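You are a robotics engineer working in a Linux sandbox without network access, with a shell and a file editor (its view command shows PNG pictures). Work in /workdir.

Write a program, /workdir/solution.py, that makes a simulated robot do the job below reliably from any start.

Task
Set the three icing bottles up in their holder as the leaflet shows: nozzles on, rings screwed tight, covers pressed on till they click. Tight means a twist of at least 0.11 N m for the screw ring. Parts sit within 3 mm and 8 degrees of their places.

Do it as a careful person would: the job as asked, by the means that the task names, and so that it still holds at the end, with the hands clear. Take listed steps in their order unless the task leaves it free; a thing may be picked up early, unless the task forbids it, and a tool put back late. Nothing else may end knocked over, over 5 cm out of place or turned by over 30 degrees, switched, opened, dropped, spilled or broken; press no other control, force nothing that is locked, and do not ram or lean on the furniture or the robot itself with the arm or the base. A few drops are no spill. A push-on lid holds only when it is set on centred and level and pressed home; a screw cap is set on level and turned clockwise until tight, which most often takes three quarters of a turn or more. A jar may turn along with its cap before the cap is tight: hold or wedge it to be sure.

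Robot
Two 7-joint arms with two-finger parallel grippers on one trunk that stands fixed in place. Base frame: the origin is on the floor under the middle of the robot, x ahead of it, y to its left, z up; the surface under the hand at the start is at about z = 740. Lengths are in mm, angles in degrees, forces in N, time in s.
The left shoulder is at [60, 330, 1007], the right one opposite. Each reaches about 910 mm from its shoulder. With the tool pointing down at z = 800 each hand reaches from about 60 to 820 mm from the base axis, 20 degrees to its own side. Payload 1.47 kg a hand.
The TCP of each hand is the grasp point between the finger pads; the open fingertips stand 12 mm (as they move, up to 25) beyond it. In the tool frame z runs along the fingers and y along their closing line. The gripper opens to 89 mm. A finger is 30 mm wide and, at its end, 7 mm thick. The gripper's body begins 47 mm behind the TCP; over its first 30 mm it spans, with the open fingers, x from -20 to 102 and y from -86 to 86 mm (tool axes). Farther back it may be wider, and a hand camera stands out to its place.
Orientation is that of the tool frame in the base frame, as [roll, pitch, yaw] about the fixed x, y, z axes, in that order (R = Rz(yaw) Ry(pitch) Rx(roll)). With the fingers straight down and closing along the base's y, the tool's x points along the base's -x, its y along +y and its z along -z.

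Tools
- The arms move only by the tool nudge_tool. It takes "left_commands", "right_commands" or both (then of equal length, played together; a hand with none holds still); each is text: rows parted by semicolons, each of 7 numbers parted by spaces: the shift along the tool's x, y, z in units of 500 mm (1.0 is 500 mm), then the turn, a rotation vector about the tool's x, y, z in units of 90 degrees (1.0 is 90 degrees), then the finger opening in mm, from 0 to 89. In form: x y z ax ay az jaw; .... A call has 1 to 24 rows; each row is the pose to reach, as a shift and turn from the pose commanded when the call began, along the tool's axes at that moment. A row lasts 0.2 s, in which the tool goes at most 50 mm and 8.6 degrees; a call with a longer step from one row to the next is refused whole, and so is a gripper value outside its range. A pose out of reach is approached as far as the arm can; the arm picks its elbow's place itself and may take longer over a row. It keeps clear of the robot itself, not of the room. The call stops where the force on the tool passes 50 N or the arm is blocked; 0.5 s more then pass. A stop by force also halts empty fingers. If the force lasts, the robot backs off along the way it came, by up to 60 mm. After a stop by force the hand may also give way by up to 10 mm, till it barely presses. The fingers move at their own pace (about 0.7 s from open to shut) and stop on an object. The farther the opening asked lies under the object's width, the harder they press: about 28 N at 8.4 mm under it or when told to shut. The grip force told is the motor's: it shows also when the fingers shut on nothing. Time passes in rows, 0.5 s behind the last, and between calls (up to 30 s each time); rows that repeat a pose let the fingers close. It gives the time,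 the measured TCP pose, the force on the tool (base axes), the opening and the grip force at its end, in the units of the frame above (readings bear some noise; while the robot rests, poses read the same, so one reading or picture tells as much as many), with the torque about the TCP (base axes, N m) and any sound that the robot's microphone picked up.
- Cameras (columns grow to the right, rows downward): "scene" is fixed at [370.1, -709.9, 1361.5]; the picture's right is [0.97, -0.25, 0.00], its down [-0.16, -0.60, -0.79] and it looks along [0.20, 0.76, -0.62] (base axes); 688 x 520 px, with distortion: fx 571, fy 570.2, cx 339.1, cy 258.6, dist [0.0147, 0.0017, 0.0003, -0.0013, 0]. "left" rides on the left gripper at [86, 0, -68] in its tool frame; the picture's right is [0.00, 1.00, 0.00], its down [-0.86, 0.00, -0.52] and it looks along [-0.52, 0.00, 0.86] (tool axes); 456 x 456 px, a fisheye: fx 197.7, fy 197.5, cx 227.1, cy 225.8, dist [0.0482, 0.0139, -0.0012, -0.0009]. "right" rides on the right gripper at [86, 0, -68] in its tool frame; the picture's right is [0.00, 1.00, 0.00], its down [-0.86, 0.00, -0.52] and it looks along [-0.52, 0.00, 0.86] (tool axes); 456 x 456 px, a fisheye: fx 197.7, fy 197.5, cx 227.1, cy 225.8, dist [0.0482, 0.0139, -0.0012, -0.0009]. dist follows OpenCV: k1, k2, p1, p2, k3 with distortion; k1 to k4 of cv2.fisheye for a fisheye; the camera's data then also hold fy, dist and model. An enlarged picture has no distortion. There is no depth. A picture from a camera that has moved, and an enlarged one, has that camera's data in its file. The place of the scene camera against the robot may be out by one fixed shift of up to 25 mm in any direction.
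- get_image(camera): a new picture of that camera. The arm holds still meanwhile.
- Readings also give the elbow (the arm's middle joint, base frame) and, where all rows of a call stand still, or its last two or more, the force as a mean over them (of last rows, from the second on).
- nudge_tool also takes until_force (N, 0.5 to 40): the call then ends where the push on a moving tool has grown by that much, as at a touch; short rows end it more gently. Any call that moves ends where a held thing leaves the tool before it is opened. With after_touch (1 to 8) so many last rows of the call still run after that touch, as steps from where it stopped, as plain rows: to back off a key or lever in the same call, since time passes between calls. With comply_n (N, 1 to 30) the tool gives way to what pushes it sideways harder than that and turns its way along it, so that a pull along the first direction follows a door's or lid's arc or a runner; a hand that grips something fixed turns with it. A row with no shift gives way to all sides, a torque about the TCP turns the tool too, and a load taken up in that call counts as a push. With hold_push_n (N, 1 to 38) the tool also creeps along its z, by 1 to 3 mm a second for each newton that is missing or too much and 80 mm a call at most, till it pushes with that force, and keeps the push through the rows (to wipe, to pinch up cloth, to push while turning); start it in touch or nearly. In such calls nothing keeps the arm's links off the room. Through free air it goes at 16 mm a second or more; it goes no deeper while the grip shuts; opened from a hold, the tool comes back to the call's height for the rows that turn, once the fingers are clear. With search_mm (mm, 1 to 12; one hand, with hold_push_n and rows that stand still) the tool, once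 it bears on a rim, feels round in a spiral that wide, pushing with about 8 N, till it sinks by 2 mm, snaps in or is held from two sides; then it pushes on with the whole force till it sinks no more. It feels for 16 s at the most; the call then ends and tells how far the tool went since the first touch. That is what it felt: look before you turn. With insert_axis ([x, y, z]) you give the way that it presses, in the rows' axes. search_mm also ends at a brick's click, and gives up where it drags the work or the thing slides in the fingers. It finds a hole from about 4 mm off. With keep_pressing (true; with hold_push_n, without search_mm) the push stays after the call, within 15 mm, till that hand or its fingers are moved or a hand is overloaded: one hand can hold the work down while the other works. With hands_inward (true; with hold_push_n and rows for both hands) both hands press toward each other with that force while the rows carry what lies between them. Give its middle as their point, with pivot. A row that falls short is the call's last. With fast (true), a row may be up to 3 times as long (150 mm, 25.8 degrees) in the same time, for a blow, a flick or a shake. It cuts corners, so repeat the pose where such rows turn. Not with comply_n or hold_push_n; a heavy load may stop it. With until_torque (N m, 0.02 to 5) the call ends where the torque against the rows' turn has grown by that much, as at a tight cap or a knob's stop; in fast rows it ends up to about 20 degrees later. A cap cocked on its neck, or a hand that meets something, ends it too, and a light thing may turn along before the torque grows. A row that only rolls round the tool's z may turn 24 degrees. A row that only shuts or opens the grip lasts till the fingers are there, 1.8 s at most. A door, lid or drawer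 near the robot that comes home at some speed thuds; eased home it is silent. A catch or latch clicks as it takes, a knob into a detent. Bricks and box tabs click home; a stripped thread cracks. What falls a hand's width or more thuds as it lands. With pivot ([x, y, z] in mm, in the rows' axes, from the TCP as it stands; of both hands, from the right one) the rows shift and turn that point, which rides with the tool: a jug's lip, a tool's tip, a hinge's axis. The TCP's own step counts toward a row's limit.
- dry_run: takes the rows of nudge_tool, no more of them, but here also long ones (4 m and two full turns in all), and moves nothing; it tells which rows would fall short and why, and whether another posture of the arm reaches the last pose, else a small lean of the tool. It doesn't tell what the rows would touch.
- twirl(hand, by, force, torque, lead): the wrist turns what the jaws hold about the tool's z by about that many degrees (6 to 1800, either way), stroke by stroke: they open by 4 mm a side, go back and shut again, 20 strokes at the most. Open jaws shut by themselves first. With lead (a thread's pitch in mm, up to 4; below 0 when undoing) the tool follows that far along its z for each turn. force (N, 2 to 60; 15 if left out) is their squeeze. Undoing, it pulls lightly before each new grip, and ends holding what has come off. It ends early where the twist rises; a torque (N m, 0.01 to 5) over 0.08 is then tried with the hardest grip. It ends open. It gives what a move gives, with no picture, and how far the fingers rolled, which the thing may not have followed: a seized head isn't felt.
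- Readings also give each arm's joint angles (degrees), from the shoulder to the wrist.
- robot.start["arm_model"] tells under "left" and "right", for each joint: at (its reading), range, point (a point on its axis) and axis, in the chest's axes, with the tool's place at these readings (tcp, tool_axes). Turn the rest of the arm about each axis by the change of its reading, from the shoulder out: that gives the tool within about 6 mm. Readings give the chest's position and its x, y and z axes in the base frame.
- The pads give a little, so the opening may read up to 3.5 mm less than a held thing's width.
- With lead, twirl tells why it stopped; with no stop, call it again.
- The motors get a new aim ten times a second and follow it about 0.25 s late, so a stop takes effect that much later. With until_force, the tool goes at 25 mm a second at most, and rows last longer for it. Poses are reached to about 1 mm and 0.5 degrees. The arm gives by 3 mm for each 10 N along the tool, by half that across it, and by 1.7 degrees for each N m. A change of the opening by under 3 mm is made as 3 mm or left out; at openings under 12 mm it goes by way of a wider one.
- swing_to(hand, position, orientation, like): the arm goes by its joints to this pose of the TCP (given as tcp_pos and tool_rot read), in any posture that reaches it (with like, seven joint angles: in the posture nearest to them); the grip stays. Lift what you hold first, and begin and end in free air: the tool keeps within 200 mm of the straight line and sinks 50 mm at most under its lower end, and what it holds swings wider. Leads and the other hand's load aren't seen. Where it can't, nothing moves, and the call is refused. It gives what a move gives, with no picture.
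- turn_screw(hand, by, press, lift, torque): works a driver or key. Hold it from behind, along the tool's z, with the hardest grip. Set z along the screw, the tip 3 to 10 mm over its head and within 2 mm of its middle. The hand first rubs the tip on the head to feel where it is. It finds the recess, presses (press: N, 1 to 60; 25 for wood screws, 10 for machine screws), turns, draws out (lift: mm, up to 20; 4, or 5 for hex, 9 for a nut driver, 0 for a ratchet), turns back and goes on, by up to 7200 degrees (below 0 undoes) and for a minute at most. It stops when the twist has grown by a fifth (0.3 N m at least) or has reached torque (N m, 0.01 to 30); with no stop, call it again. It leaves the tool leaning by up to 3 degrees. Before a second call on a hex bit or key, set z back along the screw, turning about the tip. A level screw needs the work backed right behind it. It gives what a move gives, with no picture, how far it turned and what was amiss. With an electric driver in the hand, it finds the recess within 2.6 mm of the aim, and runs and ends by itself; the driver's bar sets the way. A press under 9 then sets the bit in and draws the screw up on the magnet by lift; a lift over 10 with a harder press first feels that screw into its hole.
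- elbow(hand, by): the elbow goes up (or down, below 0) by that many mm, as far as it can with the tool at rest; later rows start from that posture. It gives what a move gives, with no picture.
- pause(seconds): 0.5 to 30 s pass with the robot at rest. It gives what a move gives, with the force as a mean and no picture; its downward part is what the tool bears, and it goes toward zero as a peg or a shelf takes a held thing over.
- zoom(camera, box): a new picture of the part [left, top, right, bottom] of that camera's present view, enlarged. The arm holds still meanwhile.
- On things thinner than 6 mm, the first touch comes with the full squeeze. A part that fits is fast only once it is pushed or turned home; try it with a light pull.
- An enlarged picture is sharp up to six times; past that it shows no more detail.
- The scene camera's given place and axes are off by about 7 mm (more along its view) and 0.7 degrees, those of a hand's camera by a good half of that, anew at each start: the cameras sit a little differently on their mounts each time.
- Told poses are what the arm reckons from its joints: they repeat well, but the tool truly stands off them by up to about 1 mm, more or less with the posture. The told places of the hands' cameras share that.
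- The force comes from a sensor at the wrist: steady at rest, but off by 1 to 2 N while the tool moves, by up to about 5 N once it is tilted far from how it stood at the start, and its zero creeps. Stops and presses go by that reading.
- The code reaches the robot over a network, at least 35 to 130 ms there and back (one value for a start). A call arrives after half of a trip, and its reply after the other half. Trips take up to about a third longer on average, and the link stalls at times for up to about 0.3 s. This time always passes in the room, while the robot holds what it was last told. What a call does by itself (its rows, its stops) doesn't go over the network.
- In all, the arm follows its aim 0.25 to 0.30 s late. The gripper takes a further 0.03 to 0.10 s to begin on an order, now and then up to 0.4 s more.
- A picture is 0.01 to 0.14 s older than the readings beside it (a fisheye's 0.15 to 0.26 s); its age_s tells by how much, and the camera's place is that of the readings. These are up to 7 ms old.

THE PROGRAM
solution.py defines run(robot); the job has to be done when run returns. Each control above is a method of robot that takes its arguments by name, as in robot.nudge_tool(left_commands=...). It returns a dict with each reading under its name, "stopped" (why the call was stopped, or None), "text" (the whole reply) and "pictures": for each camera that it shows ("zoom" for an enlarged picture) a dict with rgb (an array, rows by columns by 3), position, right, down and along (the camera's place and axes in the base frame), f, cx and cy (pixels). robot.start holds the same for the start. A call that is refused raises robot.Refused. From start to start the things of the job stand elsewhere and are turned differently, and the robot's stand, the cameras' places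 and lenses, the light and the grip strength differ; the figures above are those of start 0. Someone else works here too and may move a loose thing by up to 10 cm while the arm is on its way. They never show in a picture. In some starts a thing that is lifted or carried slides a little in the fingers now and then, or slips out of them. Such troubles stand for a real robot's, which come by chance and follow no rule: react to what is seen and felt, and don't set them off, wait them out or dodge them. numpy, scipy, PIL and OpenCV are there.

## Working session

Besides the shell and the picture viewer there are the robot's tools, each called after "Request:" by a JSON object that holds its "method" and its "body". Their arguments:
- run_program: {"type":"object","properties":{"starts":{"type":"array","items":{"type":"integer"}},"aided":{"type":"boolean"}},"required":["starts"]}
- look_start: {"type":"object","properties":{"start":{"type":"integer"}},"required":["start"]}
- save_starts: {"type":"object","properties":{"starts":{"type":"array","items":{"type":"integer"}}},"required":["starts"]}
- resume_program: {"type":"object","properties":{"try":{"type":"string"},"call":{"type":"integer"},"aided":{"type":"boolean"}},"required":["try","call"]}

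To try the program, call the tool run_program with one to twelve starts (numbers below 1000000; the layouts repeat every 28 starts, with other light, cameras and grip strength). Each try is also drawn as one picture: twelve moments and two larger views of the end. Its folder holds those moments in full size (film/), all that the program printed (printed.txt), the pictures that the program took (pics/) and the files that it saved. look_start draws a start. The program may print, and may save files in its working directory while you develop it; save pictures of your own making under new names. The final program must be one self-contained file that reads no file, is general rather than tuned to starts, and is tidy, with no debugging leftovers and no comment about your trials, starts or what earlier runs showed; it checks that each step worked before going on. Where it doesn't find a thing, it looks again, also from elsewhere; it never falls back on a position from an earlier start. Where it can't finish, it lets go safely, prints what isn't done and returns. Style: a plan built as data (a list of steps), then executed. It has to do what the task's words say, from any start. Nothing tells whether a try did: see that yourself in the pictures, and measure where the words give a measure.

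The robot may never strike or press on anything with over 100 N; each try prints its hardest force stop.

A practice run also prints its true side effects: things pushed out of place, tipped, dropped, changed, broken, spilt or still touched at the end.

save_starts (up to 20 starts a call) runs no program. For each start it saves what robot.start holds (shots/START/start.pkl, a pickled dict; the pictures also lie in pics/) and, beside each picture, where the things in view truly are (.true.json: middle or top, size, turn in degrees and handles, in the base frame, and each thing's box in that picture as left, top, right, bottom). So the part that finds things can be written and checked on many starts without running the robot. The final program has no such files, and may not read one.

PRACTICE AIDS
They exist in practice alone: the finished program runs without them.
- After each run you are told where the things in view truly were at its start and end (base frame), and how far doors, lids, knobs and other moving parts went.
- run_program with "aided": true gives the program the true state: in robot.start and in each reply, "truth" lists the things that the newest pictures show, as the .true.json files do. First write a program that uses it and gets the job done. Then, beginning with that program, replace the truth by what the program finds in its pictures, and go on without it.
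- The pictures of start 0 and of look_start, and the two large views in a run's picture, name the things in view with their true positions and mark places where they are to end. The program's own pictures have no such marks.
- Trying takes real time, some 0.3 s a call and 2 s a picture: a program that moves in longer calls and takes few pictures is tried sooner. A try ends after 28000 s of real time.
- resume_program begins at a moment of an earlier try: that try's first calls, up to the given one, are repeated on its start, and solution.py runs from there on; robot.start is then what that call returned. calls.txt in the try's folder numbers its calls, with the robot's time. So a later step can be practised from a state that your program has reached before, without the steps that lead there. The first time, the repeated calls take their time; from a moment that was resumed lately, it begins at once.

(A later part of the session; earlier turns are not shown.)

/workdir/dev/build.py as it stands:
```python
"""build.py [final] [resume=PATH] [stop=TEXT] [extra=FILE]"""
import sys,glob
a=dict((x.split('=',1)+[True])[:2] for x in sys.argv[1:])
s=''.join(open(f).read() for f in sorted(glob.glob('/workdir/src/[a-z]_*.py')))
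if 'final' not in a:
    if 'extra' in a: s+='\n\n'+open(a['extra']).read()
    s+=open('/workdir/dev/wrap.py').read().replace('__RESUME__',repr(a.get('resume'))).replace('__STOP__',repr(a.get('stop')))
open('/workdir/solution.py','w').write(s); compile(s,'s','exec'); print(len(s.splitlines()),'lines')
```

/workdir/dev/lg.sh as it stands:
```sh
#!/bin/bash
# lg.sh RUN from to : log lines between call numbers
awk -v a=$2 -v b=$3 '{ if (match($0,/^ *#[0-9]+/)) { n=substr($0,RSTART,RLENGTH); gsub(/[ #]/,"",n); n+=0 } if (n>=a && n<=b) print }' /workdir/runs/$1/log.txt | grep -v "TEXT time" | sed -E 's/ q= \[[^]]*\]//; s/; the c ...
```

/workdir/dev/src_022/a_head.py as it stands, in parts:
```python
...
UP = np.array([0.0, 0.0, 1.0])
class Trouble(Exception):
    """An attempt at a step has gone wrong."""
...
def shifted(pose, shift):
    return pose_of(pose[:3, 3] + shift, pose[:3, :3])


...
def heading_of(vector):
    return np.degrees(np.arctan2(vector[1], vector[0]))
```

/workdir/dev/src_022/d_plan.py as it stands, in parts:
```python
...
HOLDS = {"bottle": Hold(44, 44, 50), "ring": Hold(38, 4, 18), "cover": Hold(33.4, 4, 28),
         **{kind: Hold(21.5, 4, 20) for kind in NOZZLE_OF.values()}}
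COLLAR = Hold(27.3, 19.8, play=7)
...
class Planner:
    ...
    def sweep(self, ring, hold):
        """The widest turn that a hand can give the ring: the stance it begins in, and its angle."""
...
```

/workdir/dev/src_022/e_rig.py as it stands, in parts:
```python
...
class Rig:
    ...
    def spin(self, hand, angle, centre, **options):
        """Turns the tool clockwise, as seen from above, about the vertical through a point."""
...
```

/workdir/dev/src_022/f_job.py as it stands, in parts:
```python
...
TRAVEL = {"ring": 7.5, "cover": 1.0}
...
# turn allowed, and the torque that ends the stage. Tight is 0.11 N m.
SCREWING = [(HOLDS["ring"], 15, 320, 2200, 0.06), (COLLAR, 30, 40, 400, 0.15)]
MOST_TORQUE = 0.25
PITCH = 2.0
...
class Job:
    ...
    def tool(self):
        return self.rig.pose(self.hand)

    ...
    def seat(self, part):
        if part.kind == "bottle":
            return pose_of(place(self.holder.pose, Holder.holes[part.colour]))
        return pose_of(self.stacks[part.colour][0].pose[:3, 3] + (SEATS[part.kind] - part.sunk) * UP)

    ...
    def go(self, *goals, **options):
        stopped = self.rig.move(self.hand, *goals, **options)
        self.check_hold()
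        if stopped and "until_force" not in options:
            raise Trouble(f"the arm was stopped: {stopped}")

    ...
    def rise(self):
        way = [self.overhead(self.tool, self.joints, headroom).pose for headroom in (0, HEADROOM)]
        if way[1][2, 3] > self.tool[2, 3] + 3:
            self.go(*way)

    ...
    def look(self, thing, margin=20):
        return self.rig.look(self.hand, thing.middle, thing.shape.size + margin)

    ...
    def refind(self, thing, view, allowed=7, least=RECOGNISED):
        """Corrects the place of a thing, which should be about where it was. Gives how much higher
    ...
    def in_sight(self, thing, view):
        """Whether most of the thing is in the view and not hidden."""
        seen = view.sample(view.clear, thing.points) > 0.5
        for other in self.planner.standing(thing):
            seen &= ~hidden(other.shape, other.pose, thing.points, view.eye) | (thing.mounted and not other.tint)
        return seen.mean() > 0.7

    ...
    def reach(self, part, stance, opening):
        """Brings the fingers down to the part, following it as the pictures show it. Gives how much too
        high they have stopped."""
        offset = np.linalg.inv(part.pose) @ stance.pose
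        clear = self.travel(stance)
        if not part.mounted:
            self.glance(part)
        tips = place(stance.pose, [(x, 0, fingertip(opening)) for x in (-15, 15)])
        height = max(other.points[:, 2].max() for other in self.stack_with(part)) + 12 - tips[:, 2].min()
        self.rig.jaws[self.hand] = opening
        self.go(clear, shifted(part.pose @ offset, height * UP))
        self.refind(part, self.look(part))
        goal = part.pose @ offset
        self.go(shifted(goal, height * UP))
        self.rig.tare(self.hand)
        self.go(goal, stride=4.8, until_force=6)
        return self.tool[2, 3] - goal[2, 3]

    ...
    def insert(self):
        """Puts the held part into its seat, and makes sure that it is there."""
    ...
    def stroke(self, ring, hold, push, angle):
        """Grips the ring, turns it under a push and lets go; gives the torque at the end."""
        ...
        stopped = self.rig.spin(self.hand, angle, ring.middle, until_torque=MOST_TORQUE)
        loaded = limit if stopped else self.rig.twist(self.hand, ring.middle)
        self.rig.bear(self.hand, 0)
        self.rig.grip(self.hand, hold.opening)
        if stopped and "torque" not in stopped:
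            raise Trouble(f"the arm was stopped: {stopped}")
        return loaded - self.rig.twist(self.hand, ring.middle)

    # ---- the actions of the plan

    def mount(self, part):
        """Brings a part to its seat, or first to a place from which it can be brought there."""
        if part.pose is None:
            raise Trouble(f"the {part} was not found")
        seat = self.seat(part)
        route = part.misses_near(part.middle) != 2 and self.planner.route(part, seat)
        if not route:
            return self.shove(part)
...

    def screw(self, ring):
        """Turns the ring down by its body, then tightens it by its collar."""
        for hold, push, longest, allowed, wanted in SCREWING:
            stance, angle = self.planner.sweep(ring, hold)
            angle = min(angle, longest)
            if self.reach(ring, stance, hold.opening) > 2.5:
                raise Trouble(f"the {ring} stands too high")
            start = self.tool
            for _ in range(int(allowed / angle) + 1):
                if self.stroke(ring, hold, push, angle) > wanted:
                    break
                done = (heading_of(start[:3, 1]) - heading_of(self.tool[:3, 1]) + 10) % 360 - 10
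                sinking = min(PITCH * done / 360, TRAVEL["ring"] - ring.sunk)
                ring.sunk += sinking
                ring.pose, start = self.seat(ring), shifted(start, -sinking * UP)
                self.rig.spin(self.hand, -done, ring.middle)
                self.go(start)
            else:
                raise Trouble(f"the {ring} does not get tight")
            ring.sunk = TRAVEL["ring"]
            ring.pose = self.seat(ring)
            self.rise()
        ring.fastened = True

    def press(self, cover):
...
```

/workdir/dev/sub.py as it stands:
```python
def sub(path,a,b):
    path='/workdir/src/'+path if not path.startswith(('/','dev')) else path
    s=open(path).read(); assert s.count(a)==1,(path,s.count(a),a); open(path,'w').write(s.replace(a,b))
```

```bash
cd /workdir && dev/lg.sh 022_start82 650 690 250 | grep -v "swing" | cut -c1-250 | tail -70
```

```text
    #650 945.7 nudge l n=1 d=[-0.0,0.0,0.0] a=[0.0,-0.0,0.0] j=52  p= [819.4,99.5,853.2] [178.8,-35.4,-59.0] F= [-0.5,0.0,-0.5] T= [-0.04,-0.06,0.03] w= 52.0 0.1  
  -> stroke(green ring,15) torque 0.093
  #651 947.3 nudge l n=4 d=[68.2,2.0,-96.0] a=[0.0,-0.0,0.0] j=52  p= [818.3,99.0,971.1] [179.0,-35.6,-59.1] F= [-1.0,-0.1,-0.4] T= [-0.02,-0.14,0.08] w= 52.0 0.0  
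  -> sweep(green ring) left cost=11 lean=35 angle=90
  reach(green ring,34.3) 
    #653 951.9 nudge l n=3 d=[-33.9,1.0,50.0] a=[0.3,0.2,-0.1] j=34  p= [818.6,94.1,909.7] [-179.9,-35.3,30.2] F= [-1.1,0.0,0.1] T= [0.01,-0.1,-0.05] w= 34.1 0.1  
    #654 look l r=43 px=0.19 age=0.227
    -> refind(green ring) like=0.6 moved=[-0.7,0.5,0.0] err=[0.2,0.7,-1.0] ttilt=0
    #655 953.2 nudge l n=1 d=[0.3,-1.0,-0.7] a=[-0.2,-0.3,0.2] j=34  p= [817.8,94.7,910.1] [-179.8,-34.7,29.7] F= [-0.9,-0.3,-0.1] T= [0.06,-0.13,-0.01] w= 34.1 0.0  
    #656 955.6 nudge l n=9 d=[-21.7,0.0,31.7] a=[-0.0,0.3,-0.2] j=34 {'until_force': 6} p= [818.3,95.2,872.3] [-179.8,-35.2,29.7] F= [-0.9,0.0,0.1] T= [0.0,-0.1,-0.03] w= 34.1 0.1  
  -> reach(green ring,34.3) high by 0.7
    #657 956.7 nudge l n=1 d=[0.0,-0.0,0.0] a=[0.0,0.0,0.0] j=0  p= [818.2,95.0,872.7] [179.5,-35.2,30.1] F= [-1.0,-0.2,0.1] T= [-0.01,-0.11,-0.03] w= 27.3 27.9  
    #658 957.5 nudge l n=1 d=[-5.8,-0.1,8.2] a=[0.0,0.0,-0.0] j=0  p= [819.0,94.7,872.8] [179.4,-35.6,30.2] F= [-3.9,0.5,9.8] T= [0.19,0.05,0.02] w= 27.3 28.0  
    #659 958.5 nudge l n=1 d=[-6.5,-1.0,7.7] a=[0.0,-0.4,0.1] j=0  p= [819.5,94.4,872.6] [179.1,-35.7,30.4] F= [-4.3,0.8,18.0] T= [0.15,-0.01,0.01] w= 27.3 27.7  
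    #660 959.3 nudge l n=1 d=[-5.2,-1.6,5.3] a=[0.2,-0.5,0.2] j=0  p= [819.0,94.7,871.8] [179.1,-35.6,30.4] F= [-4.8,0.9,24.2] T= [0.18,-0.03,0.01] w= 27.3 28.0  
    #661 960.2 nudge l n=1 d=[-2.8,-1.1,2.4] a=[0.2,-0.4,0.2] j=0  p= [818.9,94.8,871.5] [179.3,-35.5,30.3] F= [-3.2,1.1,27.0] T= [0.17,-0.1,-0.04] w= 27.3 27.5  
    #662 961.0 nudge l n=1 d=[-1.6,-0.8,1.1] a=[0.1,-0.3,0.2] j=0  p= [818.6,94.9,871.5] [179.1,-35.4,30.3] F= [-0.6,0.3,26.9] T= [0.15,-0.23,-0.04] w= 27.3 28.1  
    #663 962.4 nudge l n=1 d=[-1.3,-0.4,1.4] a=[0.3,-0.2,0.2] j=0  p= [818.7,95.1,871.6] [179.1,-35.4,30.3] F= [-1.9,-0.5,1.6] T= [0.04,-0.04,-0.02] w= 27.3 28.2 STOP row 1 (left hand): the arm was blocked
    #664 963.3 nudge l n=1 d=[-6.3,-0.3,7.8] a=[0.3,-0.2,0.2] j=0  p= [819.4,94.7,871.6] [179.3,-35.6,30.3] F= [-3.2,0.7,10.8] T= [0.18,0.03,0.01] w= 27.3 28.2  
    #665 964.1 nudge l n=1 d=[-6.7,-1.2,7.5] a=[0.1,-0.4,0.2] j=0  p= [819.0,94.8,871.5] [179.0,-36.0,30.4] F= [-4.4,1.0,19.6] T= [0.26,0.12,0.01] w= 27.3 27.5  
    #666 966.8 nudge l n=6 d=[0.3,-2.0,0.2] a=[-23.5,-0.6,32.4] j=0 {'until_torque': 0.25} p= [818.9,97.1,871.5] [178.8,-36.3,-9.1] F= [-3.8,1.7,18.4] T= [0.22,-0.07,0.14] w= 27.3 28.0  
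    #667 967.6 nudge l n=1 d=[6.5,0.0,-9.5] a=[0.0,0.0,0.0] j=0  p= [818.6,97.2,871.6] [178.8,-35.8,-9.3] F= [0.6,0.5,7.3] T= [0.13,-0.25,0.0] w= 27.3 28.1  
    #668 968.5 nudge l n=1 d=[3.1,-0.0,-3.4] a=[0.1,0.5,-0.2] j=0  p= [818.0,97.2,871.7] [178.7,-35.8,-9.3] F= [0.2,0.6,4.7] T= [0.11,-0.18,-0.01] w= 27.3 28.1  
    #669 969.3 nudge l n=1 d=[2.6,-0.1,-1.8] a=[0.2,0.5,-0.2] j=0  p= [818.3,97.2,871.7] [178.7,-35.8,-9.3] F= [-1.0,0.2,2.5] T= [0.1,-0.05,0.02] w= 27.3 28.1  
    #670 970.2 nudge l n=1 d=[1.4,-0.0,-1.0] a=[0.2,0.5,-0.2] j=0  p= [817.9,96.9,871.8] [179.0,-36.1,-9.0] F= [-0.8,-0.2,0.9] T= [-0.04,-0.04,0.0] w= 27.3 27.9  
    #671 971.2 nudge l n=1 d=[0.0,-0.0,-0.0] a=[0.0,0.0,0.0] j=34  p= [818.4,97.6,871.4] [179.0,-36.1,-9.0] F= [-1.0,-0.1,-0.2] T= [0.02,-0.14,0.02] w= 34.3 0.0  
  -> stroke(green ring,30,40) torque 0.116
  #672 973.1 nudge l n=6 d=[0.3,1.9,0.3] a=[23.2,0.6,-31.8] j=34  p= [818.4,95.3,871.8] [178.4,-36.1,30.6] F= [-1.0,-0.1,0.2] T= [0.04,-0.14,-0.02] w= 34.3 0.0  
  #673 973.9 nudge l n=1 d=[0.2,0.0,-0.5] a=[1.3,-0.9,0.7] j=34  p= [818.5,94.8,871.8] [-179.7,-35.1,29.8] F= [-1.0,-0.3,-0.2] T= [0.04,-0.13,-0.03] w= 34.3 0.0  
    #674 975.1 nudge l n=1 d=[-0.0,0.0,0.0] a=[-0.0,0.0,0.0] j=0  p= [818.6,94.5,872.4] [-179.7,-35.2,29.9] F= [-0.9,-0.3,1.2] T= [0.01,-0.15,-0.04] w= 27.6 27.6  
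    #675 976.0 nudge l n=1 d=[-5.8,0.0,8.2] a=[0.0,-0.0,0.0] j=0  p= [818.8,94.6,872.3] [-180.0,-35.6,30.0] F= [-3.3,0.1,10.3] T= [0.14,-0.05,-0.02] w= 27.6 28.2  
    #676 976.9 nudge l n=1 d=[-6.2,-0.2,7.9] a=[0.2,-0.4,0.1] j=0  p= [819.9,94.3,872.1] [179.8,-36.0,30.2] F= [-5.0,1.2,18.9] T= [0.16,0.01,0.0] w= 27.6 27.7  
    #677 977.7 nudge l n=1 d=[-5.1,-1.2,4.7] a=[0.3,-0.8,0.2] j=0  p= [819.7,94.5,871.7] [180.0,-35.3,30.1] F= [-4.8,1.6,24.3] T= [0.2,-0.01,0.03] w= 27.6 27.5  
    #678 978.6 nudge l n=1 d=[-3.0,-1.0,2.1] a=[0.2,-0.1,0.2] j=0  p= [819.0,94.6,871.4] [179.7,-35.6,30.3] F= [-3.5,1.4,26.9] T= [0.21,-0.1,0.0] w= 27.6 28.3  
    #679 979.4 nudge l n=1 d=[-1.5,-0.5,1.2] a=[0.4,-0.4,0.3] j=0  p= [819.1,94.2,871.3] [-179.7,-35.4,30.0] F= [-2.1,1.6,28.0] T= [0.11,-0.17,-0.04] w= 27.6 27.9  
    #680 982.1 nudge l n=6 d=[-0.0,-2.3,0.0] a=[-23.2,0.2,32.6] j=0 {'until_torque': 0.25} p= [818.6,95.7,871.2] [179.9,-35.3,-9.5] F= [-2.0,-0.3,26.5] T= [0.09,-0.21,0.22] w= 27.6 28.1  
    #681 982.9 nudge l n=1 d=[9.4,0.0,-13.5] a=[0.0,0.0,0.0] j=0  p= [816.6,96.0,872.0] [179.8,-34.3,-9.8] F= [3.9,-1.8,11.8] T= [-0.1,-0.26,0.08] w= 27.6 28.0  
    #682 983.8 nudge l n=1 d=[6.3,0.0,-4.6] a=[0.3,1.0,-0.2] j=0  p= [816.5,96.0,872.1] [179.9,-34.6,-9.8] F= [0.8,-1.0,7.0] T= [-0.07,-0.13,0.04] w= 27.6 27.9  
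    #683 984.6 nudge l n=1 d=[4.4,-0.0,-2.3] a=[0.2,0.7,-0.2] j=0  p= [818.1,95.8,871.7] [-179.9,-34.5,-9.4] F= [-0.6,-1.2,3.6] T= [0.0,-0.03,0.06] w= 27.6 28.1  
    #684 985.5 nudge l n=1 d=[1.8,0.1,-1.6] a=[-0.3,0.8,0.1] j=0  p= [818.3,96.8,871.7] [180.0,-35.4,-9.7] F= [-1.1,-0.7,1.9] T= [0.0,-0.1,0.04] w= 27.6 28.2  
    #685 986.5 nudge l n=1 d=[0.0,0.0,0.0] a=[-0.0,-0.0,-0.0] j=34  p= [818.3,97.0,871.4] [179.9,-35.5,-9.7] F= [-0.7,-0.5,1.8] T= [0.05,-0.15,0.05] w= 34.3 0.4  
  -> stroke(green ring,30,40) torque 0.167
  #686 988.0 nudge l n=3 d=[57.7,0.1,-80.8] a=[0.0,-0.0,-0.0] j=34  p= [818.1,96.4,970.4] [179.9,-35.5,-9.7] F= [-0.6,0.1,-0.2] T= [-0.01,-0.12,-0.01] w= 34.1 0.1  
== mount(red cover) [call 686,t=988]
  -> route(red cover) right cost=11 lean=0 direct=True
  take(red cover) 
    reach(red cover,47.4) 
      park() 
      #689 look r r=150 px=0.75 age=0.181
      -> refind(red cover) like=0.63 moved=[-0.6,1.4,0.0] err=[-1.2,1.8,-0.6] ttilt=96
      #690 996.5 nudge r n=5 d=[-1.6,0.1,157.9] a=[0.0,-0.2,-0.2] j=47  p= [541.6,30.0,808.9] [180.0,0.2,-32.9] F= [0.1,0.6,-0.3] T= [-0.12,0.01,0.0] w= 47.3 0.1  
```

```bash
cd /workdir && cat > /tmp/e1.py <<'EOF'
import sys; sys.path.insert(0,'/workdir/dev')
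from sub import sub
sub('f_job.py','''        self.refind(part, self.look(part))
        goal = part.pose @ offset
''','''        view = self.look(part)
        if opening or self.in_sight(part, view):
            self.refind(part, view)
        goal = part.pose @ offset
''')
sub('f_job.py','''    def screw(self, ring):
        """Turns the ring down by its body, then tightens it by its collar."""
        for hold, push, longest, allowed, wanted in SCREWING:
            stance, angle = self.planner.sweep(ring, hold)
            angle = min(angle, longest)
            if self.reach(ring, stance, hold.opening) > 2.5:
                raise Trouble(f"the {ring} stands too high")
            start = self.tool
            for _ in range(int(allowed / angle) + 1):
                if self.stroke(ring, hold, push, angle) > wanted:
                    break
                done = (heading_of(start[:3, 1]) - heading_of(self.tool[:3, 1]) + 10) % 360 - 10
                sinking = min(PITCH * done / 360, TRAVEL["ring"] - ring.sunk)
                ring.sunk += sinking
                ring.pose, start = self.seat(ring), shifted(start, -sinking * UP)
                self.rig.spin(self.hand, -done, ring.middle)
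                self.go(start)
            else:
                raise Trouble(f"the {ring} does not get tight")
            ring.sunk = TRAVEL["ring"]
            ring.pose = self.seat(ring)
            self.rise()
        ring.fastened = True
''','''    def screw(self, ring):
        """Turns the ring down by its body, then tightens it by its collar."""
        self.drive(ring, *RUNNING_DOWN)
        ring.fastened = self.drive(ring, *TIGHTENING)
        if not ring.fastened:
            raise Trouble(f"the {ring} does not get tight")
''')
sub('f_job.py','''    # ---- the actions of the plan
''','''    def drive(self, ring, hold, push, longest, allowed, wanted):
        """Turns the ring stroke by stroke till the torque is as wanted; gives whether it got there."""
        stance, angle = self.planner.sweep(ring, hold)
        angle = min(angle, longest)
        if self.reach(ring, stance, hold.opening) > 2.5:
            raise Trouble(f"the {ring} stands too high")
        start = self.tool
        for _ in range(int(allowed / angle) + 1):
            if firm := self.stroke(ring, hold, push, angle) > wanted:
                break
            done = (heading_of(start[:3, 1]) - heading_of(self.tool[:3, 1]) + 10) % 360 - 10
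            sinking = min(PITCH * done / 360, TRAVEL["ring"] - ring.sunk)
            ring.sunk += sinking
            ring.pose, start = self.seat(ring), shifted(start, -sinking * UP)
            self.rig.spin(self.hand, -done, ring.middle)
            self.go(start)
        ring.sunk = TRAVEL["ring"]
        ring.pose = self.seat(ring)
        self.rise()
        return firm

    # ---- the actions of the plan
''')
sub('f_job.py','''SCREWING = [(HOLDS["ring"], 15, 320, 2200, 0.06), (COLLAR, 30, 40, 400, 0.15)]
''','''RUNNING_DOWN = (HOLDS["ring"], 15, 320, 2200, 0.06)
TIGHTENING = (COLLAR, 30, 40, 400, 0.15)
''')
EOF
python3 /tmp/e1.py && grep -n "SCREWING\|screw" dev/wrap.py dev/rep.py | head; ls runs/022_start66/state04[5-9]*; python3 dev/build.py resume=/workdir/runs/022_start66/state0472.pkl; python3 dev/lint.py | grep -v "unused local"
```

```text
dev/wrap.py:14:    key = {"holder": "holder", "bottle": "icing bottle", "ring": "screw ring", "cover": "nozzle cover"}.get(part.kind, part.kind + " nozzle")
dev/wrap.py:82:for _n in ("mount", "screw", "press", "inspect", "take_stock", "withdraw"): _trace(Job, _n, save=True)
dev/rep.py:9:            if step.startswith('screw'): tw.append([])
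runs/022_start66/state0472.pkl
runs/022_start66/state0477.pkl
1875 lines
unused def run
unused global run
```

Request:
{"method": "resume_program", "body": {"try": "022_start66", "call": 472, "aided": true}}

```text
start 66: the program ran to its end; ended at 860 s after 103 calls; force stops 0; side effects: none; picture: runs/023_start66/film.png
truly, at the start (base frame, mm): bottle holder middle [657.0, -23.0, 755.0], turned 96.0 degrees; icing bottle middle [648.0, 247.0, 791.0], turned 7.0 degrees; round nozzle middle [617.0, 154.0, 758.0], turned 159.0 degrees; icing bottle middle [516.0, 171.0, 791.0], turned 160.0 degrees; star nozzle middle [472.0, 55.0, 759.0], turned 65.0 degrees; icing bottle middle [703.0, 174.0, 791.0], turned 175.0 degrees; grass nozzle middle [568.0, 69.0, 756.0], turned -73.0 degrees; screw ring middle [541.0, -12.0, 753.0], turned 2.0 degrees; nozzle cover middle [467.0, -186.0, 756.0], turned 90.0 degrees; screw ring middle [653.0, -216.0, 753.0], turned 85.0 degrees; nozzle cover middle [469.0, -62.0, 756.0], turned -57.0 degrees; screw ring middle [755.0, 47.0, 753.0], turned -173.0 degrees; nozzle cover middle [778.0, -94.0, 756.0], turned 14.0 degrees; stitch wheel middle [568.0, -328.0, 763.0], turned -90.0 degrees; edge wheel middle [568.0, -412.0, 763.0], turned -90.0 degrees; wavy wheel middle [658.0, -328.0, 763.0], turned -90.0 degrees
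truly, at the end (base frame, mm): bottle holder middle [657.0, -23.0, 755.0], turned 97.0 degrees; icing bottle middle [668.0, -107.0, 797.0], turned 155.0 degrees; round nozzle middle [667.0, -107.0, 856.0], turned 6.0 degrees; icing bottle middle [658.0, -23.0, 797.0], turned 28.0 degrees; star nozzle middle [658.0, -23.0, 857.0], turned -47.0 degrees; icing bottle middle [647.0, 61.0, 797.0], turned -48.0 degrees; grass nozzle middle [648.0, 61.0, 854.0], turned 49.0 degrees; screw ring middle [668.0, -107.0, 836.0], turned 149.0 degrees; nozzle cover middle [668.0, -107.0, 864.0], turned -169.0 degrees; screw ring middle [658.0, -23.0, 836.0], turned -126.0 degrees; nozzle cover middle [658.0, -23.0, 864.0], turned -163.0 degrees; screw ring middle [647.0, 61.0, 836.0], turned 9.0 degrees; nozzle cover middle [647.0, 61.0, 864.0], turned 20.0 degrees; folded blue t-shirt middle [588.0, 471.0, 771.0], turned -89.0 degrees; edge wheel middle [568.0, -412.0, 763.0], turned -90.0 degrees; folded blue t-shirt middle [598.0, 475.0, 750.0], turned -91.0 degrees
All done.
```

```bash
cd /workdir && python3 dev/build.py && rm -rf dev/src_024 && cp -r src dev/src_024
```

```text
1875 lines
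```

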